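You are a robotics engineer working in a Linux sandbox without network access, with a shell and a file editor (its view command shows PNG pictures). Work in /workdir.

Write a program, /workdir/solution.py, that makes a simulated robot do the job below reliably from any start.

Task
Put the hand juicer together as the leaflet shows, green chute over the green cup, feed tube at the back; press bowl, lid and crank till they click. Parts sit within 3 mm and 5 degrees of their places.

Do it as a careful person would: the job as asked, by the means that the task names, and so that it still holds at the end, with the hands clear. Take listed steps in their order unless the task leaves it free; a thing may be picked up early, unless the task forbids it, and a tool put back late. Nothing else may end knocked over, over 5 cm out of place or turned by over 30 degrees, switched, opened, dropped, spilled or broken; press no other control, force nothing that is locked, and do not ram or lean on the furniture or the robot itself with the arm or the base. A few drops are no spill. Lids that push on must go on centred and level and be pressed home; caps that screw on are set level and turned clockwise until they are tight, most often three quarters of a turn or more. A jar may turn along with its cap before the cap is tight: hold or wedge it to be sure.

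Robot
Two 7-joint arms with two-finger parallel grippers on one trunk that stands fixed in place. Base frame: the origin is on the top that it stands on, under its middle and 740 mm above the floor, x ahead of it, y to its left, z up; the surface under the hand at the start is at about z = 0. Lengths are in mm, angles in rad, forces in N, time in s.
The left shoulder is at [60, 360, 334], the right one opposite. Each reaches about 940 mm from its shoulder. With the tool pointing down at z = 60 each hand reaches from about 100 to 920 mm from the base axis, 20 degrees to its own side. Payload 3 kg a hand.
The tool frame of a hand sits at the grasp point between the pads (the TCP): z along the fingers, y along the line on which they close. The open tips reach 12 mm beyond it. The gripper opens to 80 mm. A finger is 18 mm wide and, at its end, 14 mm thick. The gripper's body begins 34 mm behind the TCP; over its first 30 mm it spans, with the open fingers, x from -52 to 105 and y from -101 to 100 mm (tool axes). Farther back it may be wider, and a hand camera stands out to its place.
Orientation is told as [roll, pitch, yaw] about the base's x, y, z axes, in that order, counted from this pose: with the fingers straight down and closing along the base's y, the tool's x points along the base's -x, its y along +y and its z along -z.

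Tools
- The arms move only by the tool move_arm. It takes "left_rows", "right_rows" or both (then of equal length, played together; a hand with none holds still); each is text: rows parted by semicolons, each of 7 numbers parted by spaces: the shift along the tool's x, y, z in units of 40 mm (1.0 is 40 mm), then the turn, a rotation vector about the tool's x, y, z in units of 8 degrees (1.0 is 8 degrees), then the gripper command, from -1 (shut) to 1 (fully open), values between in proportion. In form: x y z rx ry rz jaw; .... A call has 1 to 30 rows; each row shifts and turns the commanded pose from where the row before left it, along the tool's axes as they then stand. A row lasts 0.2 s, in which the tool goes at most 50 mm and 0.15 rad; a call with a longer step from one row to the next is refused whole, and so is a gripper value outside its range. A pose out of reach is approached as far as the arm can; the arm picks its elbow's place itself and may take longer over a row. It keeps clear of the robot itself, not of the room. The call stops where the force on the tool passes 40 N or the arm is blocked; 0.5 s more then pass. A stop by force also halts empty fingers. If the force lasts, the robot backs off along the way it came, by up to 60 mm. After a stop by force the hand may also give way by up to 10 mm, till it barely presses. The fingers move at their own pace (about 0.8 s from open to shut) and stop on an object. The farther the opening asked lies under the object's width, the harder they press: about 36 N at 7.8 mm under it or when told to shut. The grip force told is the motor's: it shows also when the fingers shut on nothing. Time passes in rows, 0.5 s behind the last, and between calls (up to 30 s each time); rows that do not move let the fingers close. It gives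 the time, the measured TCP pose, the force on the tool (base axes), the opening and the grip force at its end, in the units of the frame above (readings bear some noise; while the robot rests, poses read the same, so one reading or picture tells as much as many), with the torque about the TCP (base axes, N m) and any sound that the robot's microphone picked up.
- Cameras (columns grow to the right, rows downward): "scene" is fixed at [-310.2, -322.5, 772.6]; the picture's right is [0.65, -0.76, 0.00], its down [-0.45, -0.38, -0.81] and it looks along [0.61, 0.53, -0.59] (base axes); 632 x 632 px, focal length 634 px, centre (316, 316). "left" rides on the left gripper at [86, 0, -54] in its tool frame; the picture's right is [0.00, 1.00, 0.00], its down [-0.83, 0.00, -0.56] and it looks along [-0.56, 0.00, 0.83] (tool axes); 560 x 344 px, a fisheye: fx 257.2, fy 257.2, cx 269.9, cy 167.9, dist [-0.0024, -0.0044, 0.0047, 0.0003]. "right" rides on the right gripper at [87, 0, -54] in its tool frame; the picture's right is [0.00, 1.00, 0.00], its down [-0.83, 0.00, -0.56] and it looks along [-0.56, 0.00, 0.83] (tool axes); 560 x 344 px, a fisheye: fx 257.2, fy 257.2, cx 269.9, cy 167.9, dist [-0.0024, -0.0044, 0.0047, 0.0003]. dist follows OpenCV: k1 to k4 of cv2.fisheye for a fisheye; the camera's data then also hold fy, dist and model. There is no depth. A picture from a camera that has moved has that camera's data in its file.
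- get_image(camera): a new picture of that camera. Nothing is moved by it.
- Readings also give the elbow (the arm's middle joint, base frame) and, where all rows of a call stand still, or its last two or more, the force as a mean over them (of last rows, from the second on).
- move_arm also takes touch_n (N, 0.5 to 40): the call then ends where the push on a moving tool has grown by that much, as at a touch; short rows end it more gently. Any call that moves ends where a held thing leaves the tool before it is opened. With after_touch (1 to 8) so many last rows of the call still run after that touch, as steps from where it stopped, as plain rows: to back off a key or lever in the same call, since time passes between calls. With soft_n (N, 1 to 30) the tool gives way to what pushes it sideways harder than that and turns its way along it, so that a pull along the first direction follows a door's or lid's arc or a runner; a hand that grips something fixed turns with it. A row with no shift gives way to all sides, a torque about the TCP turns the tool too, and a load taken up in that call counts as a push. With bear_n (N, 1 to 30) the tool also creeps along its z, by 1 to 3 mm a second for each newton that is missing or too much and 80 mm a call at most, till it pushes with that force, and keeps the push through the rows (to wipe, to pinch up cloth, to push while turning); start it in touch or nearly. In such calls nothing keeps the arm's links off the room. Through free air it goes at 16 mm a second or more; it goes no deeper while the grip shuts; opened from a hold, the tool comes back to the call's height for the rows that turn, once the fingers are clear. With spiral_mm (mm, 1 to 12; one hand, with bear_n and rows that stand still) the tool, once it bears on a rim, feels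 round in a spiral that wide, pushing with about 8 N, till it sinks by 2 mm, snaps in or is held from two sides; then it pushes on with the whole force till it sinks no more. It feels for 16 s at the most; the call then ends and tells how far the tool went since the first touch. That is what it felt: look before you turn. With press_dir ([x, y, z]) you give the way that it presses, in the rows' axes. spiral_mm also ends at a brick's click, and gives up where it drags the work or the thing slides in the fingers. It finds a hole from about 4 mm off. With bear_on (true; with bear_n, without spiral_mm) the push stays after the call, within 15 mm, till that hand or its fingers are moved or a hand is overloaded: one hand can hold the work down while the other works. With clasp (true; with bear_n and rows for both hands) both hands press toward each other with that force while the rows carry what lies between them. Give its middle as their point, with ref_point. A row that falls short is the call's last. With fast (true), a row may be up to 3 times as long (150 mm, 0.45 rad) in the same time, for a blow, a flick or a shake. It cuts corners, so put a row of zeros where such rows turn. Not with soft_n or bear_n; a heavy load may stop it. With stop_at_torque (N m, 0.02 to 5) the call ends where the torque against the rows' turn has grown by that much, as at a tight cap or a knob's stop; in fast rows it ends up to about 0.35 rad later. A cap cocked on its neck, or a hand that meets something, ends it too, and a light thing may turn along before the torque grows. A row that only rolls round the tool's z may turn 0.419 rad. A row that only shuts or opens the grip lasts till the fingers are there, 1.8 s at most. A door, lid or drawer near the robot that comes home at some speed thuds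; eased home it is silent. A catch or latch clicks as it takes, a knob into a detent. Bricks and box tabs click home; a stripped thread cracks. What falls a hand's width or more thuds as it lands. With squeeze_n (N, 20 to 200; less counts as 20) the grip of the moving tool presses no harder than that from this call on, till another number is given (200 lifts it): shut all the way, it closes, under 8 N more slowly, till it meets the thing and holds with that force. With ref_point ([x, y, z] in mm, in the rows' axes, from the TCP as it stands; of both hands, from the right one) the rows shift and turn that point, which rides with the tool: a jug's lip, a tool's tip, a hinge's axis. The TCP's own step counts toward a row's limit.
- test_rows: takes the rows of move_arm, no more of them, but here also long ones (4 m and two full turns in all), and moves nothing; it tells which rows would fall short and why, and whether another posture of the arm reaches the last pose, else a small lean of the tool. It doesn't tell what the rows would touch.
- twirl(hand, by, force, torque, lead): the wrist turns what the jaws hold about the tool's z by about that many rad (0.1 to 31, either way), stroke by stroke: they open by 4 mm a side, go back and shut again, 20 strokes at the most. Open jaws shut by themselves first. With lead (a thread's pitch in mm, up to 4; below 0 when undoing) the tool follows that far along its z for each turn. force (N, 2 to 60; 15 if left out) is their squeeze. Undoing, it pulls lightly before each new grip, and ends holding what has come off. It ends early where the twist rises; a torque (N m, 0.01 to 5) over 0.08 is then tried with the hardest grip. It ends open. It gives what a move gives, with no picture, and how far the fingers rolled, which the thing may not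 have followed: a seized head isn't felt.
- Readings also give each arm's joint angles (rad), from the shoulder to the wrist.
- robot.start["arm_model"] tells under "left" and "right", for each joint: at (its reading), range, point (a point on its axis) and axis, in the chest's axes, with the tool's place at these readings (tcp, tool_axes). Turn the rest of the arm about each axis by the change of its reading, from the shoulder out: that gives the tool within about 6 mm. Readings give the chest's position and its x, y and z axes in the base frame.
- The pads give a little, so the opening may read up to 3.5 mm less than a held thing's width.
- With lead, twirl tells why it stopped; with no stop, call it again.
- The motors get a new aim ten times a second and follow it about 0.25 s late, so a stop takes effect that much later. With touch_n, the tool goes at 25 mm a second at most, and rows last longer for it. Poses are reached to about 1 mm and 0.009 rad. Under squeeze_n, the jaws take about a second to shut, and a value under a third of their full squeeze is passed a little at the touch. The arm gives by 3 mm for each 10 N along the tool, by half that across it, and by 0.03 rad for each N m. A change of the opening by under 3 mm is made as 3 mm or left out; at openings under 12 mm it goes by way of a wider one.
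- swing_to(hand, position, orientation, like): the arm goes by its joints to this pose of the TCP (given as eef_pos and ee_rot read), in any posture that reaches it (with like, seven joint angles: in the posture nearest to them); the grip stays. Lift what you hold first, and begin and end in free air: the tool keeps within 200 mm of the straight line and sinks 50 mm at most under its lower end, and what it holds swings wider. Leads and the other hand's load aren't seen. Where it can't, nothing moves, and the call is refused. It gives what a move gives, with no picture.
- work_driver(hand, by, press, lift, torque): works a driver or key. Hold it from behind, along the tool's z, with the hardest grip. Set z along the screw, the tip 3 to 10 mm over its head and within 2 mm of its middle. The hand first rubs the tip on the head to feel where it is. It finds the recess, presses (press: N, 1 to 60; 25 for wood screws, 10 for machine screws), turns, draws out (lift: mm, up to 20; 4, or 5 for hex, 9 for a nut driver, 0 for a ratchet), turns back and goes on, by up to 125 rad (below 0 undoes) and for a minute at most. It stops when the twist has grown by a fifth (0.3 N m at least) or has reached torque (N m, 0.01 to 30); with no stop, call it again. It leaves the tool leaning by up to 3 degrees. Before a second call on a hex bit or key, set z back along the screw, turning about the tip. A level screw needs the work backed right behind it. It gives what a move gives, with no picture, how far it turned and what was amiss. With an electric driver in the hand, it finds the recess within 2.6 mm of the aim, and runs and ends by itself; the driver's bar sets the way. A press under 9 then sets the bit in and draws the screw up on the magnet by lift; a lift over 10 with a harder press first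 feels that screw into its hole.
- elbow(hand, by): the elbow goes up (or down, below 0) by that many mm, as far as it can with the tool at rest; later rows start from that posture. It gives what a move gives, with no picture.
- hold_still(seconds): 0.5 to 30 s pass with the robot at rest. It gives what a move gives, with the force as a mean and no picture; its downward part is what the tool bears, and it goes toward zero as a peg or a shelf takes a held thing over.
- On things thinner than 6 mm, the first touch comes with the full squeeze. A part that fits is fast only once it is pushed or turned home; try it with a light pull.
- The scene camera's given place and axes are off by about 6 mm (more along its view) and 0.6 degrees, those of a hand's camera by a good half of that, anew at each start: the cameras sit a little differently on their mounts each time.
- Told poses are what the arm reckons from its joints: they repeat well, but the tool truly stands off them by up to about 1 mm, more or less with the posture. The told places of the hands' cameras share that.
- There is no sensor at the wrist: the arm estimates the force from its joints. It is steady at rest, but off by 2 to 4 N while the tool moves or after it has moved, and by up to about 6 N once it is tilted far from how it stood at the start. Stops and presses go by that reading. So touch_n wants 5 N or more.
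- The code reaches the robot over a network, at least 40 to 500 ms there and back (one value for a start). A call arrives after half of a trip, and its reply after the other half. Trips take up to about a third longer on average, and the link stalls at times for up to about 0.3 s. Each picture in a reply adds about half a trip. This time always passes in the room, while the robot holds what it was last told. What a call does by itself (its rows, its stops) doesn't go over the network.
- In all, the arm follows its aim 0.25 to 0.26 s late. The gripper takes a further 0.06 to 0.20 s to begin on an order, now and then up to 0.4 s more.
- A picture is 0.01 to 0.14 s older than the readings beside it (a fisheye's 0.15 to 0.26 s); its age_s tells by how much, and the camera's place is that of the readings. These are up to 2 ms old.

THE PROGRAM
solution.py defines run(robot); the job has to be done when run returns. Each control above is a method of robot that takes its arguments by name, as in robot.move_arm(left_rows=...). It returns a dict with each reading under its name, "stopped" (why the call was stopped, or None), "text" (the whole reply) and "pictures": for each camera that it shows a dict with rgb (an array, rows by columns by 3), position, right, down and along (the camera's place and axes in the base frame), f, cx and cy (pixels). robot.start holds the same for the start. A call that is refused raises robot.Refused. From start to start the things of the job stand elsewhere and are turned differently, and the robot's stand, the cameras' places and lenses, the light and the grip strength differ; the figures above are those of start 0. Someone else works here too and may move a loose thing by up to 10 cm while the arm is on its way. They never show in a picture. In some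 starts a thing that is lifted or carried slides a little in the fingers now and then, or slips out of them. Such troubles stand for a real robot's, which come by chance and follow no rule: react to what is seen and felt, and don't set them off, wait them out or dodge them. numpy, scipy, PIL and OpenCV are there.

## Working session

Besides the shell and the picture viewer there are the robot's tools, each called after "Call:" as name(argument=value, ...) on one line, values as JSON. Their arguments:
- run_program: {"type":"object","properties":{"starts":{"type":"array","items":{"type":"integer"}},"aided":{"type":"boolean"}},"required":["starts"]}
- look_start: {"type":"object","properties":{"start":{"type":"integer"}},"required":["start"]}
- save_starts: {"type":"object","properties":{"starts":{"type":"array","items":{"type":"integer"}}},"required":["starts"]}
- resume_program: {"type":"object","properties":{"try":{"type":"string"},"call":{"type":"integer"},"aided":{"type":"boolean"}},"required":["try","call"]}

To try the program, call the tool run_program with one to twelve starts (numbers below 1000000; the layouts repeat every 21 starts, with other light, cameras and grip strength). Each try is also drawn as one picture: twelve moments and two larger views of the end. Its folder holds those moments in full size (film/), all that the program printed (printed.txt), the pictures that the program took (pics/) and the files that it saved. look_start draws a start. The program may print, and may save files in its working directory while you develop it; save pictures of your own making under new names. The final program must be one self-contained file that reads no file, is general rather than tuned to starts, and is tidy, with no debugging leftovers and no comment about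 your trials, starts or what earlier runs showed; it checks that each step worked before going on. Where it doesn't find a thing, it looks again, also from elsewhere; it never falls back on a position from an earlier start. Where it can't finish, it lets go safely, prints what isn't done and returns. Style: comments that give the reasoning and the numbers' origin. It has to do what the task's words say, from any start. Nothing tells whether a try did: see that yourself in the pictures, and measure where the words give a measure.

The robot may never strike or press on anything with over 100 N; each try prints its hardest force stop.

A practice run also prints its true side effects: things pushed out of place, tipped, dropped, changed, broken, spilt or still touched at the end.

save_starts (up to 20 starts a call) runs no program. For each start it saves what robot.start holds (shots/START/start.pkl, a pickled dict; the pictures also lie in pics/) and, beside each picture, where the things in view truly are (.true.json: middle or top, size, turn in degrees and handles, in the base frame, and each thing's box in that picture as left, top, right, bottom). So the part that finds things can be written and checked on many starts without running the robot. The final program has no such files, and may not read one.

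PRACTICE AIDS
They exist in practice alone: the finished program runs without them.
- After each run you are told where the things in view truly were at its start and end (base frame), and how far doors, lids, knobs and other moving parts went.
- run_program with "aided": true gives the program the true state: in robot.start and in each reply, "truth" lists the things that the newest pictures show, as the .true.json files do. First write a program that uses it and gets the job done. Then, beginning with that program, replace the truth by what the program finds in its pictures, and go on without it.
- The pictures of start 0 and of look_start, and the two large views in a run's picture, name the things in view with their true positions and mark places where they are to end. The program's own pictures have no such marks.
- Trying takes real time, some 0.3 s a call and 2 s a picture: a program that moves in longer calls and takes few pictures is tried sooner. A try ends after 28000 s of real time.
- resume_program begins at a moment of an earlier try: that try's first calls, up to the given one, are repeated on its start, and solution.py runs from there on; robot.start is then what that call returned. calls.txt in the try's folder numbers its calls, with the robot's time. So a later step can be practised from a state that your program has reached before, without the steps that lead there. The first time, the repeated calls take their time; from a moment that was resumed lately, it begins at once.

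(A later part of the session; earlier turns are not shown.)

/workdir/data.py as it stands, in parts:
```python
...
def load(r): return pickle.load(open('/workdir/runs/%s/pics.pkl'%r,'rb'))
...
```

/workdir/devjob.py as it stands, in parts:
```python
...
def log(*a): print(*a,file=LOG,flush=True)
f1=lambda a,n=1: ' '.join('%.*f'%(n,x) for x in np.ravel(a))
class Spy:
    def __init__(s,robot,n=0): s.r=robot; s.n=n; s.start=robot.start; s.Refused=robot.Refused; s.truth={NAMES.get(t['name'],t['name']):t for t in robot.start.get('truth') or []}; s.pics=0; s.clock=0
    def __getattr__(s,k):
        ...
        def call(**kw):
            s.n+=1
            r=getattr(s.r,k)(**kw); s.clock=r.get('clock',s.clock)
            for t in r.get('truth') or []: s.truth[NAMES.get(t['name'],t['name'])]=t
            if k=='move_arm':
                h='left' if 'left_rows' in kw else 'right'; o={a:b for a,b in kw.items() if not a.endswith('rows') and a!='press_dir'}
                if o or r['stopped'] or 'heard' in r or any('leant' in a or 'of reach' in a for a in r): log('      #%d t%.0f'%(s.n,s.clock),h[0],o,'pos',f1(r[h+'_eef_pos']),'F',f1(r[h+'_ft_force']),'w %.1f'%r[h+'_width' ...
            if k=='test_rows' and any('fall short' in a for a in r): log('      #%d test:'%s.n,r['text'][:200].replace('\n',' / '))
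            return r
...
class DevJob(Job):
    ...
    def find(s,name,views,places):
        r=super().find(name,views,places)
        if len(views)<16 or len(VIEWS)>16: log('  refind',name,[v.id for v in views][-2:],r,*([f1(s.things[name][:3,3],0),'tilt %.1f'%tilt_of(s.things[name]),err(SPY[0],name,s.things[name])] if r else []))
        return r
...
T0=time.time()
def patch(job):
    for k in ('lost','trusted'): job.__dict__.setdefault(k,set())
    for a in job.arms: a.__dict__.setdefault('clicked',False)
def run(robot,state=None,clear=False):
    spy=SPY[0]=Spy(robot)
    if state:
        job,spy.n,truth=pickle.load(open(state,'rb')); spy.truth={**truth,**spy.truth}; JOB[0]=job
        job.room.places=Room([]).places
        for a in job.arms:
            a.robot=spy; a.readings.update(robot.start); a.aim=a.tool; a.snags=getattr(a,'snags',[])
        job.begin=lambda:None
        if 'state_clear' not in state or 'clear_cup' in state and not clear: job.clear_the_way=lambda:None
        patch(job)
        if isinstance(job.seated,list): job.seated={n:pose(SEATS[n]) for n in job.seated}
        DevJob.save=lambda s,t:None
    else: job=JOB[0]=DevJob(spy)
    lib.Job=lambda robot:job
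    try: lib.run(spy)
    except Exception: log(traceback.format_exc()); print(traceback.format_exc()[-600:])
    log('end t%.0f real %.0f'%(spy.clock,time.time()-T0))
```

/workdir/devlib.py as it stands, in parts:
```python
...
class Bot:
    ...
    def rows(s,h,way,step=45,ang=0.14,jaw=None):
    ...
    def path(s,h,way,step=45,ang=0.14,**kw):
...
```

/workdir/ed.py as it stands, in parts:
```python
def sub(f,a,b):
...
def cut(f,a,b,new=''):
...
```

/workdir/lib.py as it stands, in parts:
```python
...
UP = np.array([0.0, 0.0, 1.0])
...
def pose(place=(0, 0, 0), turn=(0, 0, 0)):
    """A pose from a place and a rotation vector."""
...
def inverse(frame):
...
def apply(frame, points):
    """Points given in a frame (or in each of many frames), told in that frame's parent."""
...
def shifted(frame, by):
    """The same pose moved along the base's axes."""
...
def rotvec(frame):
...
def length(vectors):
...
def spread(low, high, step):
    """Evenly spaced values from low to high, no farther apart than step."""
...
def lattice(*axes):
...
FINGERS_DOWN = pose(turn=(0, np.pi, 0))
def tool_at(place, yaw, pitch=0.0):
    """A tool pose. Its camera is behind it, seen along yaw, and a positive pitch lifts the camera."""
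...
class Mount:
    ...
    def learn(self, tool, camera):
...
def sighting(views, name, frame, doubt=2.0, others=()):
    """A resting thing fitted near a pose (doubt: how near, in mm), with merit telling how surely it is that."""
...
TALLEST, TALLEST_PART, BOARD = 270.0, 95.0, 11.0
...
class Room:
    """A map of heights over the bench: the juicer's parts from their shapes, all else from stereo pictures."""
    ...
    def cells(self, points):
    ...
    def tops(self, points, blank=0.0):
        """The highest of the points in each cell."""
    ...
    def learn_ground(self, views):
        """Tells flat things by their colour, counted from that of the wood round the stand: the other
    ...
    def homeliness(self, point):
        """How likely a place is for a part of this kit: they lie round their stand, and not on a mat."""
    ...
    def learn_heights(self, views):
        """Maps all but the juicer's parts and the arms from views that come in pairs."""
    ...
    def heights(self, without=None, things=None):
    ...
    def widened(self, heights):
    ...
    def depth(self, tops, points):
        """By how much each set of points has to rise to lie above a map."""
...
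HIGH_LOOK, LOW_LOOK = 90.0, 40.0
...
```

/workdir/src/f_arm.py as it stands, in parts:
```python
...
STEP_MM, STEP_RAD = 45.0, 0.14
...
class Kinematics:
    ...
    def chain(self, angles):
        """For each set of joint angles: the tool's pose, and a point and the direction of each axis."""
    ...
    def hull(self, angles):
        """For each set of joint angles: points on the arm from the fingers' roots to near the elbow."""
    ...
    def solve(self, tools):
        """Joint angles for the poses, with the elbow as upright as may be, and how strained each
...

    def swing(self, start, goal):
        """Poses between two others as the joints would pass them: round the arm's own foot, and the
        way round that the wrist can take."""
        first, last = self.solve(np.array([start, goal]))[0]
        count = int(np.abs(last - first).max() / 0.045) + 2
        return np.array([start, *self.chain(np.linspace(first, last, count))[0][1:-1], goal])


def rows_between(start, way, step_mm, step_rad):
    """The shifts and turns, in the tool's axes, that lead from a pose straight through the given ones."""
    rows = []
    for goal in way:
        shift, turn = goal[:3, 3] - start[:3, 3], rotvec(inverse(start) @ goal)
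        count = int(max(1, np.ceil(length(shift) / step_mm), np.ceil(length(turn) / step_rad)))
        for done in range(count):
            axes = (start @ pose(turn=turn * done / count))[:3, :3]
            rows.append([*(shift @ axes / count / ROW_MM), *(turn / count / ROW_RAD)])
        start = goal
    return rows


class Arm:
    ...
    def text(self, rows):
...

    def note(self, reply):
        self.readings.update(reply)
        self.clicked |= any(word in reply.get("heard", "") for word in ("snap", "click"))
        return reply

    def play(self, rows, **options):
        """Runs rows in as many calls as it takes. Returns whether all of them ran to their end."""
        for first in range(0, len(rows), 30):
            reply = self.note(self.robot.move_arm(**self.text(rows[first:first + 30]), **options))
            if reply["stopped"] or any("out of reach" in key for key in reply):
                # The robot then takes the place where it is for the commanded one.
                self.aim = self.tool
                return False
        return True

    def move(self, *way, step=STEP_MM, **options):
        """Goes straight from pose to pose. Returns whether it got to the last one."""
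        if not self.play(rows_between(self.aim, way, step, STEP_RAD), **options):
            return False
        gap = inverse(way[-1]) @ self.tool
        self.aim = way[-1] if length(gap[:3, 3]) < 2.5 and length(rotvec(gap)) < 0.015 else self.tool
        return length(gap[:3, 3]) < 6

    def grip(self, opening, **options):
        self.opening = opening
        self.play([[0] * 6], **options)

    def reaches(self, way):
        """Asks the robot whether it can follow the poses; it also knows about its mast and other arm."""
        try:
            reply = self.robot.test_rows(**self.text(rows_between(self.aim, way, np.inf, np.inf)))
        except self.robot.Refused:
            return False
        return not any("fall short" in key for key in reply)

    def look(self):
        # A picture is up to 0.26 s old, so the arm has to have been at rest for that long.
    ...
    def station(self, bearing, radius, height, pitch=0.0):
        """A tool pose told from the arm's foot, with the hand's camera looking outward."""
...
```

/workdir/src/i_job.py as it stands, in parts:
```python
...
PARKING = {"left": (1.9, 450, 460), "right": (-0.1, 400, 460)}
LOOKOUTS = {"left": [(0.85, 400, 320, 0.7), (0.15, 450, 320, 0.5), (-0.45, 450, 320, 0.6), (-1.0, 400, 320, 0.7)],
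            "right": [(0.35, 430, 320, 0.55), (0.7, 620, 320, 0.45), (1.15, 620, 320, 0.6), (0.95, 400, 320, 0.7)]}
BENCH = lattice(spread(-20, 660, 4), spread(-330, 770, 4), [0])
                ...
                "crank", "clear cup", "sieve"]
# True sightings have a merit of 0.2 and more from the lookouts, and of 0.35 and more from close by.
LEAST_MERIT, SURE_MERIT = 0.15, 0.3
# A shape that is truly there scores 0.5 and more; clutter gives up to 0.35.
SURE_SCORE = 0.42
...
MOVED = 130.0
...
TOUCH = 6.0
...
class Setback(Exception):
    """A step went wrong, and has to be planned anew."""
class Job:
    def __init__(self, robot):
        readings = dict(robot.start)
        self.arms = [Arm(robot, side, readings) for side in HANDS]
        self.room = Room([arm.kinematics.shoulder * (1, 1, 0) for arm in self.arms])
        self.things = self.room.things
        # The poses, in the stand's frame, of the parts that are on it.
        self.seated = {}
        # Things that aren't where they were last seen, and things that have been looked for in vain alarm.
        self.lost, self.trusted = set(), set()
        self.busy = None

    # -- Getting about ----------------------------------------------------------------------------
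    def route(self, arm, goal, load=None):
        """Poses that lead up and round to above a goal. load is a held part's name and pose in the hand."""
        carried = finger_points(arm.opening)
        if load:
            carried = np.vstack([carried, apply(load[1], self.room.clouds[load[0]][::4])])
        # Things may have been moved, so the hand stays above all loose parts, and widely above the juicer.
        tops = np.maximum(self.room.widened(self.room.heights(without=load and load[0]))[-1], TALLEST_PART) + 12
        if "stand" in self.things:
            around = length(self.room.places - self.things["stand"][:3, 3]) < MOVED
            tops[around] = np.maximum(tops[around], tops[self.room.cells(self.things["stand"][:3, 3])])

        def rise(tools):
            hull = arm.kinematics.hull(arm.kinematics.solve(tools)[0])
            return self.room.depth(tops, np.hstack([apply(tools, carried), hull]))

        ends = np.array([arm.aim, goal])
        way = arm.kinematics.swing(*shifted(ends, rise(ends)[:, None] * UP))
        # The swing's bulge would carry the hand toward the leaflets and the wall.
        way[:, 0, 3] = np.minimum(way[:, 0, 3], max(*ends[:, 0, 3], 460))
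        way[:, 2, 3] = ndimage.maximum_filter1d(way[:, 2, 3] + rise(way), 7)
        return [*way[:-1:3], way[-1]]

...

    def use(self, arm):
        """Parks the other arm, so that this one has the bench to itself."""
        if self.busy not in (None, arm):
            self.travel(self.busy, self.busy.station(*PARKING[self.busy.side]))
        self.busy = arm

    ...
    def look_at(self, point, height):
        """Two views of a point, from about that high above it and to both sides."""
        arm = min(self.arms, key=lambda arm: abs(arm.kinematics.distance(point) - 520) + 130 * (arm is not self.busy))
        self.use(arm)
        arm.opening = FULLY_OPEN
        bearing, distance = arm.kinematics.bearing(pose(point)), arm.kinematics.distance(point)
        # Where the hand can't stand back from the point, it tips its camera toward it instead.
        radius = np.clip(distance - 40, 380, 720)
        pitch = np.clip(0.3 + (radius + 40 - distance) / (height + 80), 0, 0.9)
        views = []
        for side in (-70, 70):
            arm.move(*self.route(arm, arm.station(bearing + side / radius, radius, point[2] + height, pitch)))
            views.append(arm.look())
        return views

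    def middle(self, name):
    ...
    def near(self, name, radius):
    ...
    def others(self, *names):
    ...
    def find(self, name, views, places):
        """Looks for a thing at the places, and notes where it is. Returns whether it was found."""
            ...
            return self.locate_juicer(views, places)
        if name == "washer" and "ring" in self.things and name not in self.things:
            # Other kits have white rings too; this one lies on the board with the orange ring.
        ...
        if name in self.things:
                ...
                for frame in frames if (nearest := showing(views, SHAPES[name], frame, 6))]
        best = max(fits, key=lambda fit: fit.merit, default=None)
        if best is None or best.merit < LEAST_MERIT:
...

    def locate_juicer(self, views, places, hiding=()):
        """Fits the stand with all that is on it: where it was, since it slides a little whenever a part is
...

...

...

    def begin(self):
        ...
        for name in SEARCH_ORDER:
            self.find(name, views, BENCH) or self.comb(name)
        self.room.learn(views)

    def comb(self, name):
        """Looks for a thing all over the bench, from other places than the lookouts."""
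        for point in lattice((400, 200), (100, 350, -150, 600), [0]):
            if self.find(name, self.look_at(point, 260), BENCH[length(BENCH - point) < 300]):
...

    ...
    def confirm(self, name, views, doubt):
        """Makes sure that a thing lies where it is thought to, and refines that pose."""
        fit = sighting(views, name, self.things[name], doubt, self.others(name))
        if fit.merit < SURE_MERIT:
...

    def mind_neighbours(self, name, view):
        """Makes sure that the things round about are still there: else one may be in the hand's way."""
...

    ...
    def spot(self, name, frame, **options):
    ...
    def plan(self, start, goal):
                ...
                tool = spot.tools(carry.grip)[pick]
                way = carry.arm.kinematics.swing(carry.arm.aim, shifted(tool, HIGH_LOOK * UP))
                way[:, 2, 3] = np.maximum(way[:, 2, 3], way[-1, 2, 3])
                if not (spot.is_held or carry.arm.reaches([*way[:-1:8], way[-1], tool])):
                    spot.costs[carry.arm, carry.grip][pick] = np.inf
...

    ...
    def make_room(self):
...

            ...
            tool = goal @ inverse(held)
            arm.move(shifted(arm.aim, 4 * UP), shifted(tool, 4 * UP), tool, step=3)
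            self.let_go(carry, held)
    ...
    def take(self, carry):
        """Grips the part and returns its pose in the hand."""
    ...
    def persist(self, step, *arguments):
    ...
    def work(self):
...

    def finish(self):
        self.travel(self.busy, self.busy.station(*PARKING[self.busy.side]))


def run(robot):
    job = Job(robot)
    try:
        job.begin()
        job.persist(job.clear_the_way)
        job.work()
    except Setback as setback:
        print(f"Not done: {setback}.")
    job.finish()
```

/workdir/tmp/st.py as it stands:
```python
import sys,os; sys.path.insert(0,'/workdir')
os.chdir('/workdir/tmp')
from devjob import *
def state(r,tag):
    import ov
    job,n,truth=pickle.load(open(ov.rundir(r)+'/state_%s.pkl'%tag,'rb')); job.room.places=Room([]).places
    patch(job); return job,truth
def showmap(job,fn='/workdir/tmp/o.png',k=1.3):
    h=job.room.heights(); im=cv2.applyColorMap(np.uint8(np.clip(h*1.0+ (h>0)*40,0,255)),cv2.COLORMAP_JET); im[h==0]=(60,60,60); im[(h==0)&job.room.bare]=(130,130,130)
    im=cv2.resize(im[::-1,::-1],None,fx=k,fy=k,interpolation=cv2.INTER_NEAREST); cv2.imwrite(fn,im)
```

View /workdir/tmp/o.png

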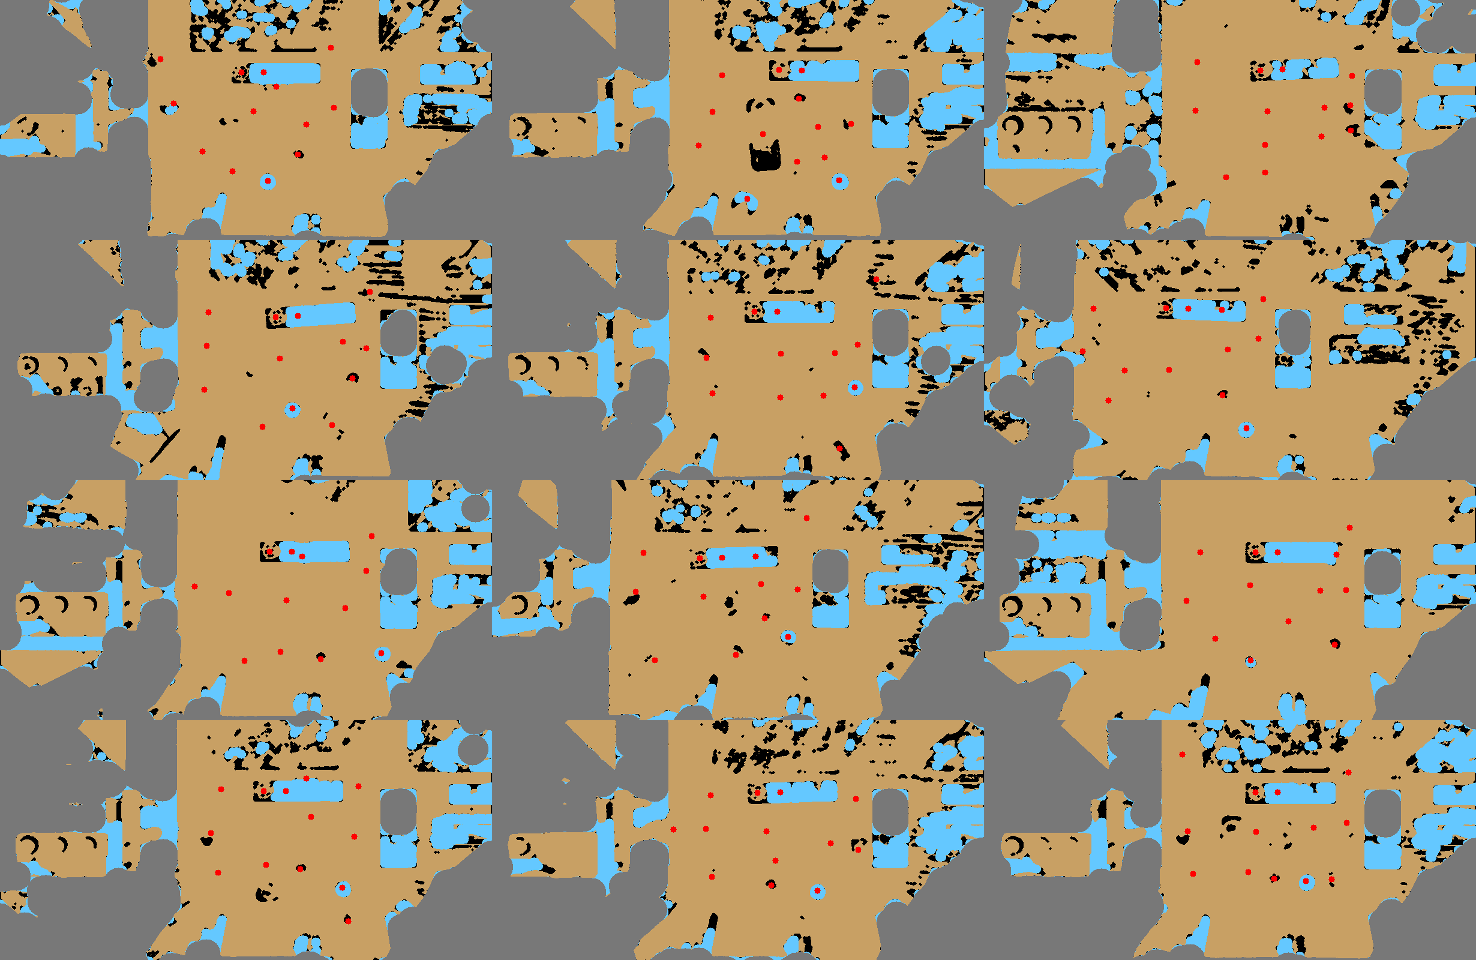

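```bash
cd /workdir && cat > tmp/e4.py <<'E'
import sys; sys.path.insert(0,'/workdir')
from ed import *
cut('src/f_arm.py','''    def swing(self, start, goal):''','''def rows_between''','''    def between(self, start, goal):
        """Joint angles that lead evenly from one pose to another: round the arm's own foot, and the
        way round that the wrist can take."""
        first, last = self.solve(np.array([start, goal]))[0]
        return np.linspace(first, last, int(np.abs(last - first).max() / 0.045) + 2)

    def stages(self, start, goal, count):
        """The two poses and some on the way between them, at most count steps of 0.045 rad apart."""
        angles = self.between(start, goal)
        return np.array([start, *self.chain(angles[spread(0, len(angles) - 1, count).astype(int)])[0][1:-1], goal])


''')
cut('src/f_arm.py','''    def note(self, reply):''','''    def grip(self''','''    def note(self, reply):
        """Takes in a reply. Returns whether the call ran to its end."""
        self.readings.update(reply)
        self.clicked |= any(word in reply.get("heard", "") for word in ("snap", "click"))
        if reply["stopped"] or any("out of reach" in key for key in reply):
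            # The robot then takes the place where it is for the commanded one.
            self.aim = self.tool
            return False
        return True

    def play(self, rows, **options):
        """Runs rows in as many calls as it takes. Returns whether all of them ran to their end."""
        return all(self.note(self.robot.move_arm(**self.text(rows[first:first + 30]), **options))
                   for first in range(0, len(rows), 30))

    def arrived(self, goal):
        gap = inverse(goal) @ self.tool
        self.aim = goal if length(gap[:3, 3]) < 2.5 and length(rotvec(gap)) < 0.015 else self.tool
        return length(gap[:3, 3]) < 6

    def move(self, *way, step=STEP_MM, **options):
        """Goes straight from pose to pose. Returns whether it got to the last one."""
        return self.play(rows_between(self.aim, way, step, STEP_RAD), **options) and self.arrived(way[-1])

    def swing(self, goal):
        """Goes to a pose by the joints, and so ends in the posture that the plans reckon with: on long
        ways by rows the elbow wanders off sideways. Returns whether it got there."""
        turn = Rotation.from_matrix((goal @ inverse(FINGERS_DOWN))[:3, :3]).as_euler("xyz")
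        try:
            reply = self.robot.swing_to(hand=self.side, position=goal[:3, 3].tolist(), orientation=turn.tolist(),
                                        like=self.kinematics.solve(goal[None])[0][0].tolist())
        except self.robot.Refused:
            return self.move(*self.kinematics.stages(self.aim, goal, 3)[1:])
        return self.note(reply) and self.arrived(goal)

''')
sub('src/i_job.py','''                way = carry.arm.kinematics.swing(carry.arm.aim, shifted(tool, HIGH_LOOK * UP))
                way[:, 2, 3] = np.maximum(way[:, 2, 3], way[-1, 2, 3])
                if not (spot.is_held or carry.arm.reaches([*way[:-1:8], way[-1], tool])):''','''                way = carry.arm.kinematics.stages(carry.arm.aim, shifted(tool, HIGH_LOOK * UP), 8)
                way[:, 2, 3] = np.maximum(way[:, 2, 3], way[-1, 2, 3])
                if not (spot.is_held or carry.arm.reaches([*way, tool])):''')
cut('src/i_job.py','''        tops = np.maximum(self.room.widened''','''    def use(self''','''        tops = np.maximum(self.room.widened(self.room.heights(without=load and load[0]))[-1], TALLEST_PART) + self.headroom
        if "stand" in self.things:
            around = length(self.room.places - self.things["stand"][:3, 3]) < MOVED
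            tops[around] = np.maximum(tops[around], tops[self.room.cells(self.things["stand"][:3, 3])])

        def rise(start, end):
            angles = arm.kinematics.between(start, end)
            points = [apply(arm.kinematics.chain(angles)[0], carried), arm.kinematics.hull(angles)]
            return self.room.depth(tops, np.hstack(points)).max()

        way = arm.kinematics.stages(*(shifted(end, rise(end, end) * UP) for end in (arm.aim, goal)), 24)
        # The swing's bulge would carry the hand toward the leaflets and the wall.
        way[:, 0, 3] = np.minimum(way[:, 0, 3], max(*way[[0, -1], 0, 3], 440))
        rises = np.pad([rise(start, end) for start, end in zip(way, way[1:])], 1)
        return shifted(way, np.maximum(rises[:-1], rises[1:])[:, None] * UP)

    def approach(self, arm, goal, load=None):
        """Goes up and round to above a goal. Returns whether it got there."""
        first, *rest = self.route(arm, goal, load)
        return arm.move(first) and all(map(arm.swing, rest))

    def travel(self, arm, goal, load=None):
        """Goes to a goal or, with a load, to above it."""
        if self.approach(arm, goal, load) and (load or arm.move(goal)):
            return
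        trouble = arm.readings["stopped"] or ""
        if "left the tool" in trouble:
            raise Setback(f"the {load[0]} has slipped out")
        # Whatever stopped the arm isn't on the map, so later ways lead higher.
        self.headroom += 30 * bool(trouble)
        arm.snags.append(goal)
        raise Setback(f"the {arm.side} arm didn't get to {np.round(goal[:3, 3])}")

''')
sub('src/i_job.py','''        self.busy = None
''','''        # Each name of a part with a place at which a close look didn't bear it out.
        self.refuted = []
        self.busy = None
        self.headroom = 12.0
''')
sub('src/i_job.py','''            arm.move(*self.route(arm, arm.station(bearing + side / radius, radius, point[2] + height, pitch)))''',
'''            self.approach(arm, arm.station(bearing + side / radius, radius, point[2] + height, pitch))''')
sub('src/i_job.py','''            "right": [(0.35, 430, 320, 0.55), (0.7, 620, 320, 0.45), (1.15, 620, 320, 0.6), (0.95, 400, 320, 0.7)]}''',
'''            "right": [(0.3, 380, 320, 0.95), (0.3, 460, 320, 0.5), (0.7, 620, 320, 0.45), (1.15, 620, 320, 0.6),
                      (0.95, 400, 320, 0.7)]}''')
cut('src/i_job.py','''        if name == "washer" and "ring" in''','''        taken =''')
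cut('src/i_job.py','''        best = max(fits, key=lambda fit: fit.merit, default=None)''','''    def locate_juicer''','''        for fit in fits:
            fit.merit *= 0.5 ** sum(other == name and length(place - fit.frame[:3, 3]) < 25 for other, place in self.refuted)
        fits = [fit for fit in fits if fit.merit > LEAST_MERIT]
        if fits:
            self.things[name] = max(fits, key=lambda fit: fit.merit * self.room.homeliness(fit.frame[:3, 3])).frame
        return bool(fits)

''')
sub('src/i_job.py','''            self.find(name, views, BENCH) or self.comb(name)
        self.room.learn(views)
''','''            self.find(name, views, BENCH) or self.comb(name)
            if name == "stand":
                self.room.learn_ground(views)
        self.room.learn_heights(views)
''')
sub('src/i_job.py','''        for point in lattice((400, 200), (100''','''        self.refuted.clear()
        for point in lattice((400, 200), (100''')
cut('src/i_job.py','''        fit = sighting(views, name, self.things[name], doubt, self.others(name))''','''    def mind_neighbours''','''        expected = self.middle(name)
        for doubt in (doubt, 2):
            fit = sighting(views, name, self.things[name], doubt, self.others(name))
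            if fit.score > CLOSE_SCORE and fit.merit > CLOSE_MERIT:
                self.things[name] = fit.frame
                if length(self.middle(name) - expected) > 15:
                    raise Setback(f"the {name} has moved")
                return
            if not self.find(name, views, self.near(name, MOVED)):
                break
            # From here it may show too poorly to tell, so it gets a look from straight above first.
            if length(self.middle(name) - expected) > 25:
                raise Setback(f"the {name} has moved")
        self.refuted.append((name, self.things[name][:3, 3]))
        self.lost.add(name)
        raise Setback(f"the {name} isn't where it was")

''')
sub('src/i_job.py','''# True sightings have a merit of 0.2 and more from the lookouts, and of 0.35 and more from close by.
LEAST_MERIT, SURE_MERIT = 0.15, 0.3
''','''# True sightings have a merit of 0.2 and more from the lookouts.
LEAST_MERIT = 0.15
# From close by a part scores 0.5 and more, and another kit's ring of much the same size up to 0.43.
CLOSE_SCORE, CLOSE_MERIT = 0.46, 0.2
''')
sub('src/i_job.py','''            arm.move(shifted(arm.aim, 4 * UP), shifted(tool, 4 * UP), tool, step=3)''','''            arm.move(shifted(arm.aim, 12 * UP), shifted(tool, 12 * UP), step=3)
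            arm.move(shifted(tool, -3 * UP), step=2, touch_n=TOUCH)''')
cut('src/i_job.py','''    def finish(self):''',None,'''    def finish(self):
        with contextlib.suppress(Setback):
            self.travel(self.busy, self.busy.station(*PARKING[self.busy.side]))


def run(robot):
    job = Job(robot)
    try:
        job.begin()
        job.persist(job.clear_the_way)
        job.work()
    except Setback as setback:
        print(f"Not done: {setback}.")
    job.finish()
''')
# the grip has to follow the opening even when a transit is made by the joints
sub('src/i_job.py','''        return arm.move(first) and all''','''        return arm.move(first) and all''')
# dev logging
sub('devjob.py','''            if k=='test_rows' and''','''            if k=='swing_to':
                h=kw['hand']; q=np.array(r[h+'_joint angles']); dq=np.abs(q-kw['like']).max(); s.swings+=1
                if r['stopped'] or dq>0.35 or 'heard' in r: log('      #%d t%.0f swing'%(s.n,s.clock),h[0],f1(kw['position'],0),'dq %.2f'%dq,'w %.1f'%r[h+'_width'],(r['stopped'] or '')[:120],r.get('heard',''),'swung')
            if k=='test_rows' and''')
sub('devjob.py','''            r=getattr(s.r,k)(**kw); s.clock''','''            try: r=getattr(s.r,k)(**kw)
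            except s.Refused as e:
                log('      REFUSED #%d'%s.n,k,f1(kw.get('position',[]),0),str(e)[:100]); raise
            s.clock''')
sub('devjob.py','s.pics=0;','s.pics=0; s.swings=0;')
sub('devjob.py',"len(views)<16 or len(VIEWS)>16","len(views)<16 or len(VIEWS)>18")
sub('devjob.py',"""    for a in job.arms: a.__dict__.setdefault('clicked',False)""","""    for a in job.arms: a.__dict__.setdefault('clicked',False)
    job.__dict__.setdefault('refuted',[]); job.__dict__.setdefault('headroom',12.0)
    job.room.__dict__.setdefault('mats',np.zeros(Room.SIZE,bool))""")
sub('devjob.py',"log('end t%.0f real %.0f'%(spy.clock,time.time()-T0))","log('end t%.0f real %.0f swings %d'%(spy.clock,time.time()-T0,spy.swings))")
E
python3 tmp/e4.py && python3 build.py && printf "import sys; sys.path.insert(0,'/workdir')\nimport devjob\ndef run(robot): devjob.run(robot)\n" > solution.py && cat > tmp/r1.py <<'E'
from st import *
job,truth=state(21,'clear_cup')
a=job.arms[1]
for g in (a.station(*PARKING['right']),tool_at((330,390,160),2.3,0.3),tool_at((520,-200,120),-2.3,0.3)):
    t=time.time(); w=job.route(a,g); print(time.time()-t); print(w[:,:3,3].round(),a.kinematics.solve(w)[0].round(1))
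E
cd tmp && python3 r1.py
```

```text
0.13370990753173828
[[ 427. -129.  123.]
 [ 458. -184.  207.]
 [ 458. -257.  296.]
 [ 458. -330.  379.]
 [ 458. -400.  460.]] [[ 0.6  0.2 -0.   2.4 -0.   0.9 -3.3]
 [ 0.4 -0.  -0.   2.4 -0.   1.  -2.5]
 [ 0.3 -0.3  0.   2.4 -0.   1.2 -1.6]
 [ 0.1 -0.4  0.   2.4 -0.   1.3 -0.8]
 [-0.1 -0.5 -0.   2.2 -0.   1.4 -0. ]]
0.09796595573425293
[[ 427. -129.  130.]
 [ 440.   68.  153.]
 [ 440.  251.  157.]
 [ 330.  390.  160.]] [[ 0.6  0.2 -0.   2.4 -0.   0.9 -3.3]
 [ 0.9  0.5 -0.   1.9 -0.1  1.1 -2.5]
 [ 1.1  0.9 -0.   1.1 -0.2  1.3 -1.8]
 [ 1.3  1.4 -0.1  0.2 -0.2  1.7 -1. ]]
0.08445620536804199
[[ 427. -129.  147.]
 [ 476. -167.  125.]
 [ 520. -200.  150.]] [[ 0.6  0.2 -0.   2.4 -0.   1.  -3.3]
 [ 0.3  0.2  0.1  2.5  0.   0.6 -3.5]
 [-0.9  0.3  1.1  2.6 -0.2  0.2 -3.5]]
```

Call:
run_program(starts=[27,43], aided=true)

```text
start 27: the program ran to its end; ended at 917 s after 612 calls; force stops 0; side effects: none; picture: runs/024_start27/film.png
truly, at the start (base frame, mm): juicer stand middle [287.0, 402.0, 58.0], turned -18.0 degrees; clear juice cup middle [355.0, 206.0, 26.0], turned 64.0 degrees; green pulp cup middle [390.0, 104.0, 26.0], turned -78.0 degrees; pip sieve middle [92.0, 144.0, 9.0], turned -38.0 degrees; orange sealing ring middle [492.0, 413.0, 20.0], turned -92.0 degrees; green wiper cage middle [183.0, 605.0, 26.0], turned -56.0 degrees; steel strainer middle [284.0, 551.0, 31.0], turned 177.0 degrees; brown auger middle [203.0, 225.0, 48.0], turned 59.0 degrees; white thrust washer middle [490.0, 338.0, 20.0], turned -92.0 degrees; green pusher middle [522.0, 89.0, 16.0], turned 94.0 degrees; juicing bowl middle [491.0, 654.0, 23.0], turned -179.0 degrees; juicer lid middle [349.0, 690.0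, 26.0], turned -96.0 degrees; crank middle [486.0, 227.0, 39.0], turned -92.0 degrees; leaflet middle [642.0, 375.0, 133.0], turned -90.0 degrees; blue draining board middle [488.0, 298.0, 14.0], turned -92.0 degrees; large white ring middle [458.0, 22.0, 20.0], turned -90.0 degrees
truly, at the end (base frame, mm): juicer stand middle [329.0, 391.0, 58.0], turned -43.0 degrees; clear juice cup middle [266.0, 449.0, 38.0], turned -174.0 degrees; green pulp cup middle [392.0, 332.0, 38.0], turned -61.0 degrees; pip sieve middle [266.0, 450.0, 63.0], turned 48.0 degrees; green wiper cage middle [328.0, 391.0, 116.0], turned -120.0 degrees; steel strainer middle [328.0, 391.0, 121.0], turned 118.0 degrees; brown auger middle [329.0, 390.0, 146.0], turned 61.0 degrees; green pusher middle [347.0, 410.0, 176.0], turned 126.0 degrees; juicing bowl middle [330.0, 389.0, 109.0], turned -43.0 degrees; juicer lid middle [329.0, 391.0, 152.0], turned -43.0 degrees; crank middle [358.0, 362.0, 204.0], turned -44.0 degrees; blue draining board middle [488.0, 297.0, 14.0], turned -92.0 degrees; leaflet middle [642.0, 375.0, 133.0], turned -90.0 degrees; red valve middle [325.0, 22.0, 41.0], turned -90.0 degrees; small white ring middle [393.0, 22.0, 20.0], turned -90.0 degrees; black sealing washer middle [258.0, 22.0, 21.0], turned -90.0 degrees
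Trying again, as the right arm didn't get to [265. 450. 101.].
Trying again, as the bowl has moved.
Trying again, as the bowl isn't where it was.

start 43: the program ran to its end; ended at 1171 s after 975 calls; force stops 0; side effects: none; picture: runs/024_start43/film.png
truly, at the start (base frame, mm): juicer stand middle [273.0, 116.0, 58.0], turned 5.0 degrees; clear juice cup middle [297.0, -68.0, 26.0], turned -98.0 degrees; green pulp cup middle [307.0, -177.0, 26.0], turned -107.0 degrees; pip sieve middle [118.0, -138.0, 9.0], turned -170.0 degrees; orange sealing ring middle [486.0, 62.0, 20.0], turned -90.0 degrees; green wiper cage middle [234.0, 330.0, 26.0], turned -65.0 degrees; steel strainer middle [346.0, 284.0, 31.0], turned 84.0 degrees; brown auger middle [391.0, -4.0, 48.0], turned 61.0 degrees; white thrust washer middle [485.0, -13.0, 20.0], turned -90.0 degrees; green pusher middle [194.0, -90.0, 16.0], turned -31.0 degrees; juicing bowl middle [468.0, 252.0, 23.0], turned -90.0 degrees; juicer lid middle [56.0, 169.0, 26.0], turned 71.0 degrees; crank middle [181.0, 2.0, 9.0], turned -2.0 degrees; leaflet middle [643.0, 64.0, 133.0], turned -90.0 degrees; blue draining board middle [485.0, -53.0, 14.0], turned -90.0 degrees; large white ring middle [458.0, -278.0, 20.0], turned -90.0 degrees
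truly, at the end (base frame, mm): juicer stand middle [273.0, 116.0, 58.0], turned 5.0 degrees; clear juice cup middle [188.0, 108.0, 38.0], turned -124.0 degrees; green pulp cup middle [359.0, 123.0, 38.0], turned -118.0 degrees; pip sieve middle [187.0, 108.0, 63.0], turned 134.0 degrees; orange sealing ring middle [273.0, 116.0, 84.0], turned 3.0 degrees; green wiper cage middle [273.0, 115.0, 116.0], turned 25.0 degrees; steel strainer middle [274.0, 116.0, 121.0], turned 28.0 degrees; brown auger middle [274.0, 116.0, 146.0], turned 21.0 degrees; white thrust washer middle [274.0, 116.0, 150.0], turned -41.0 degrees; green pusher middle [266.0, -49.0, 16.0], turned -150.0 degrees; juicing bowl middle [275.0, 116.0, 109.0], turned 5.0 degrees; juicer lid middle [56.0, 169.0, 26.0], turned 71.0 degrees; crank middle [405.0, 360.0, 9.0], turned 0.0 degrees; leaflet middle [642.0, -550.0, 133.0], turned -90.0 degrees; large white ring middle [458.0, -342.0, 20.0], turned -90.0 degrees; small white ring middle [393.0, -342.0, 20.0], turned -90.0 degrees
Trying again, as the lid can't be brought to its place.
Trying again, as the lid can't be brought to its place.
Trying again, as the lid can't be brought to its place.
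Trying again, as the lid can't be brought to its place.
Trying again, as the lid can't be brought to its place.
Trying again, as the lid can't be brought to its place.
Trying again, as the lid can't be brought to its place.
Trying again, as the lid can't be brought to its place.
Not done: the lid can't be brought to its place.
```

```bash
cd /workdir && python3 sm.py 24 | cut -c1-4500
```

```text
024_start27: | clear#82 [stand to 327 391 2]R 0.3/0.3 {REFUSED #87 swing_to 288 400 189 it found no way there; nothing moved} m0.27(v18) m0.27(v19) m0.24(v20) | clear c#102 {no plan} [strainer to 405 533 0]L 0.6/0.6 L 0.8/0.8 | green c#158 R 0.0/0.0 | sieve#187 R 0.6/0.6 {REFUSED #203 swing_to 112 272 139 it found no way there; nothing moved} <#204 55.2   ['right hand out of reach, approached as far as the arm can']> !!the right arm didn't get to [265. 450. 101.] R 0.6/0.6 SLID[38](0.33>0.82 -8.4 -0.1 4.3 / 0.0 -20.4 0.0) | sieve#218 L 0.6/0.6 | ring#252 L 0.6/0.6 SLID[49](0.61>0.78 -0.0 0.0 -0.0 / -0.0 6.5 0.0) | bowl#285 L 0.6/0.6 m0.26(v52) {refind bowl [51, 52] True 573 679 -0 tilt 0.0 err 2.5 0.3 0.1 y-0.4} !!the bowl has moved | bowl#296 L 0.8/0.8 m0.00(v53) {refind bowl [53] False} !!the bowl isn't where it was {refind bowl [54, 55] True 571 676 -0 tilt 0.0 err 1.1 -2.8 -0.1 y0.4} | bowl#314 L 0.6/0.6 t t t t t t t t t t t t t t t t t t t t snap | cage#381 L 0.6/0.6 | straine#408 L 0.6/0.6 | auger#434 R 0.3/0.3 | washer#465 R 0.3/0.3 | lid#498 L 0.6/0.6 snap {REFUSED #539 swing_to 329 389 218 it found no way there; nothing moved} | pusher#546 R 0.3/0.3 | crank#574 R 0.1/0.0 m0.35(v92) snap !!the right arm didn't get to [ 458. -400.  460.] {end t917 real 1211 swings 97}
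024_start43: | clear#82 [crank to 367 392 7]L 0.1/0.1 | clear c#114 R 0.3/0.3 | green c#143 R 0.3/0.3 | sieve#168 R 0.6/0.6 | ring#194 R 0.0/0.0 | bowl#221 R 0.0/0.0 snap | cage#256 R 0.3/0.3 | straine#280 R 0.0/0.0 | auger#307 R 0.0/0.0 m0.35(v57) | washer#334 R 0.0/0.0 | lid#360 {no plan} [pusher to 267 -49 0]L 0.3/0.3 {no plan} [pusher to 267 -49 0]L 0.0/0.0 {no plan} [pusher to 267 -49 0]L 0.0/0.0 !!the lid can't be brought to its place | lid#441 {no plan} [pusher to 267 -49 0]L 0.0/0.0 {no plan} [pusher to 267 -49 0]L 0.0/0.0 {no plan} [pusher to 267 -49 0]L 0.0/0.0 !!the lid can't be brought to its place | lid#518 {no plan} [pusher to 267 -49 0]L 0.0/0.0 {no plan} [pusher to 267 -49 0]L 0.0/0.0 {no plan} [pusher to 267 -49 0]L 0.0/0.0 !!the lid can't be brought to its place | lid#593 {no plan} [pusher to 267 -49 0]L 0.0/0.0 {no plan} [pusher to 267 -49 0]L 0.0/0.0 {no plan} [pusher to 267 -49 0]L 0.0/0.0 !!the lid can't be brought to its place | lid#668 {no plan} [pusher to 267 -49 0]L 0.0/0.0 {no plan} [pusher to 267 -49 0]L 0.0/0.0 {no plan} [pusher to 267 -49 0]L 0.0/0.0 !!the lid can't be brought to its place | lid#743 {no plan} [pusher to 267 -49 0]L 0.0/0.0 {no plan} [pusher to 267 -49 0]L 0.0/0.0 {no plan} [pusher to 267 -49 0]L 0.0/0.0 !!the lid can't be brought to its place | lid#818 {no plan} [pusher to 267 -49 0]L 0.0/0.0 {no plan} [pusher to 267 -49 0]L 0.0/0.0 {no plan} [pusher to 267 -49 0]L 0.0/0.0 !!the lid can't be brought to its place | lid#893 {no plan} [pusher to 267 -49 0]L 0.0/0.0 {no plan} [pusher to 267 -49 0]L 0.0/0.0 {no plan} [pusher to 267 -49 0]L 0.0/0.0 !!the lid can't be brought to its place {end t1171 real 1588 swings 106}
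```

View /workdir/runs/024_start27/film.png

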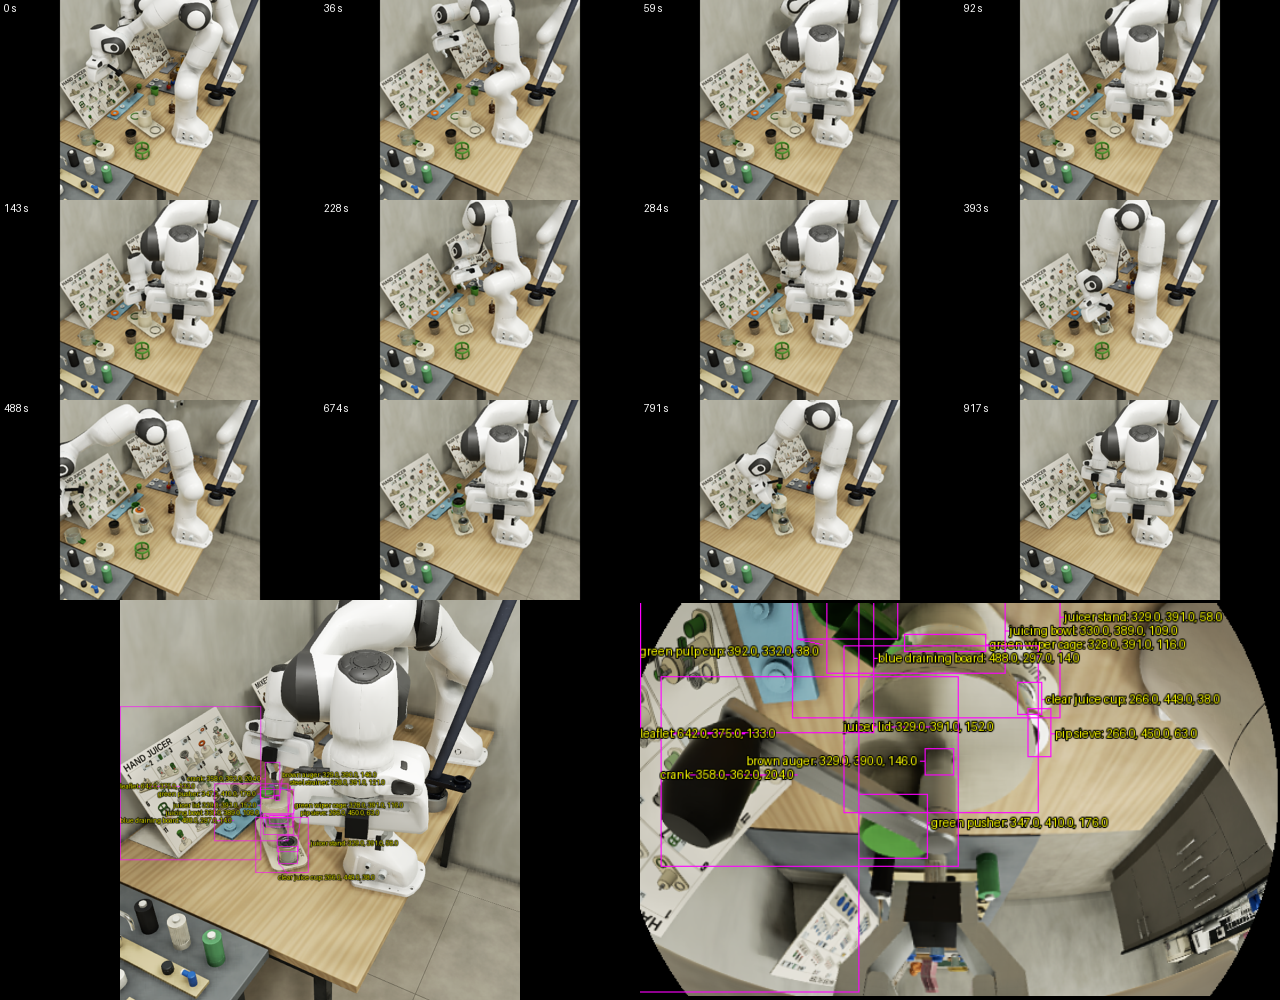

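```bash
cd /workdir && tail -22 runs/024_start27/log.txt | cut -c1-220; sed -n '/== sieve call 187/,/== sieve call 218/p;/== bowl call 285/,/== bowl call 314/p' runs/024_start27/log.txt | cut -c1-200; grep -m3 "test:" runs/024_start27/log.txt; tail -8 runs/024_start27/calls.txt
```

```text
      #583 t876 r {'touch_n': 6.0} pos 483.9 189.1 101.2 F 1.4 0.2 0.2 w 38.1   []
    sight confirm crank [92, 93] merit 0.40 score 0.58 at 486.1 268.9 12.5 step 0.0 -0.1 0.1 err -1.3 1.8 5.0 y0.3
      #586 t881 r {'touch_n': 6.0} pos 485.0 188.1 61.2 F 0.8 0.1 -0.4 w 38.1   []
      #587 t882 r {'squeeze_n': 200} pos 484.9 188.1 61.2 F 0.8 0.1 -0.4 w 21.0   []
    fit in_hand [94] score 0.58 shown 0.84 step 0.8 -0.3 -0.2 / 0.0 -0.5 -0.4
    fit in_hand [94] score 0.58 shown 0.84 step 0.9 -0.2 -0.3 / 0.0 -0.6 -0.4
    held err -0.8 -0.0 2.4 y0.0 stand err -1.2 -1.8 1.0 y-0.2
    fit fit_near [94] score 0.69 shown 1.00 step -1.5 -0.6 0.4 / -0.3 0.2 -0.0
    fit in_hand [95] score 0.60 shown 0.84 step 0.1 -0.0 -0.1 / 0.0 0.2 0.2
    fit in_hand [95] score 0.60 shown 0.84 step 0.4 -0.1 -0.2 / 0.0 0.5 0.2
    held err -0.6 -0.5 2.0 y0.2 stand err -2.8 -1.2 0.4 y-0.2
    fit fit_near [95] score 0.64 shown 0.95 step 0.4 0.6 1.0 / -0.2 0.2 0.1
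      #596 t896 r {'touch_n': 6.0} pos 384.9 339.2 239.6 F 1.8 0.5 -0.5 w 21.0   []
      #597 t897 r {'touch_n': 6.0} pos 385.3 339.5 230.7 F 1.9 0.2 0.4 w 21.0   []
    fit fit_near [96] score 0.66 shown 0.92 step -0.4 -0.2 0.5 / -0.2 0.1 0.1
    fit sits [96] score 0.65 shown 1.00 step 0.6 0.1 0.1 / 0.0 1.1 -0.6
    TRUE miss 0.9 -0.7 -0.5 y-1.0 stand err -2.5 -0.9 0.5 y-0.1
  plan crank right grip press cost 3.1 lean 0.31 0.31 to 328 390 176
    fit fit_near [97] score 0.54 shown 0.63 step 1.0 1.7 0.8 / -0.1 0.3 -0.2
      #610 t915 r {'touch_n': 26} pos 329.0 392.4 219.8 F -1.2 -3.9 23.4 w 0.0  snap []
  !! the right arm didn't get to [ 458. -400.  460.]
end t917 real 1211 swings 97
== sieve call 187 t300 real 428
  plan sieve right grip 0 cost 5.2 lean 0.55 0.55 to 265 450 55
    sight confirm sieve [36] merit 0.57 score 0.79 at 91.8 143.9 0.1 step 2.3 -0.1 -1.3 err -0.2 -0.1 -0.0
      #196 t314 r {'touch_n': 6.0} pos 91.8 144.5 64.3 F 0.6 -0.7 1.7 w 73.1   []
    sight confirm sieve [36, 37] merit 0.57 score 0.75 at 92.2 143.5 -0.5 step 0.4 -0.4 -0.6 err 0.2 -0.5 -0.6
      #199 t319 r {'touch_n': 6.0} pos 92.4 143.9 23.7 F -0.1 -1.3 1.2 w 73.1   []
      #200 t320 r {'squeeze_n': 20} pos 92.4 143.9 23.7 F -0.1 -1.3 1.1 w 56.3   []
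      REFUSED #203 swing_to 112 272 139 it found no way there; nothing moved
      #204 t328 r {} pos 111.4 255.1 139.4 F 4.0 -12.9 -1.4 w 55.2   ['right hand out of reach, approached as far as the arm can']
  !! the right arm didn't get to [265. 450. 101.]
  plan sieve right grip 0 cost 0.7 lean 0.55 0.55 to 92 144 -0
    fit in_hand [38] score 0.33 shown 0.88 step 0.9 -0.2 -1.7 / -0.0 0.7 0.0
    fit in_hand [38] score 0.82 shown 0.88 step -8.4 -0.1 4.3 / 0.0 -20.4 0.0
    held err 3.0 -0.1 0.4 stand err -1.0 -0.0 0.8 y-0.1
    fit in_hand [39] score 0.83 shown 0.88 step 0.1 -0.0 0.4 / 0.0 0.0 0.0
    fit in_hand [39] score 0.83 shown 0.88 step 0.0 -0.0 0.5 / 0.0 -0.3 0.0
    held err 0.3 -0.2 0.5 stand err -1.0 -0.0 0.8 y-0.1
      #216 t344 r {'touch_n': 6.0} pos 103.1 143.6 17.1 F -1.1 -1.9 3.7 w 55.2 stopped in row 5 (right hand): TOUCH  []
== sieve call 218 t346 real 479
== bowl call 285 t443 real 572
  plan bowl left grip 0 cost 3.2 lean 0.55 0.55 to 329 390 88
    sight confirm bowl [51] merit 0.55 score 0.74 at 495.0 654.7 0.3 step 2.7 3.9 -0.2 err 1.9 0.6 0.4 y-0.3
      #294 t458 l {'touch_n': 6.0} pos 452.6 653.3 80.4 F 0.9 1.0 2.4 w 21.0   []
    sight confirm bowl [51, 52] merit 0.26 score 0.39 at 495.0 654.8 0.4 step -0.0 0.0 0.1 err -75.1 -24.2 0.5 y0.7
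  refind bowl [51, 52] True 573 679 -0 tilt 0.0 err 2.5 0.3 0.1 y-0.4
  !! the bowl has moved
== bowl call 296 t459 real 591
  plan bowl left grip 0 cost 4.7 lean 0.80 0.80 to 329 390 88
    sight confirm bowl [53] merit 0.00 score 0.75 at 573.4 677.6 0.3 step 0.7 -1.7 0.3 err 3.3 -1.4 0.4 y-0.3
  refind bowl [53] False
  !! the bowl isn't where it was
  refind bowl [54, 55] True 571 676 -0 tilt 0.0 err 1.1 -2.8 -0.1 y0.4
== bowl call 314 t484 real 610
      #351 test: right hand would fall short: row 7 (row 7: the arm would meet the other arm; short by 45.0 mm and 0.0 rad; no clear posture reaches the last pose from here; it does with the tool turned by [0.262, 0.0
      #352 test: right hand would fall short: row 7 (row 7: the arm would meet the other arm; short by 45.0 mm and 0.0 rad; no clear posture reaches the last pose from here; it does with the tool turned by [0.244, 0.0
      #353 test: right hand would fall short: row 7 (row 7: the arm would meet the other arm; short by 45.0 mm and 0.0 rad; no clear posture reaches the last pose from here; it does with the tool turned by [0.262, -0.
602 906.2 s swing_to
603 907.2 s move_arm
604 908.2 s move_arm
605 908.6 s get_image
606 910.5 s move_arm
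607 914.9 s move_arm
608 916.0 s move_arm
609 917.2 s move_arm
```

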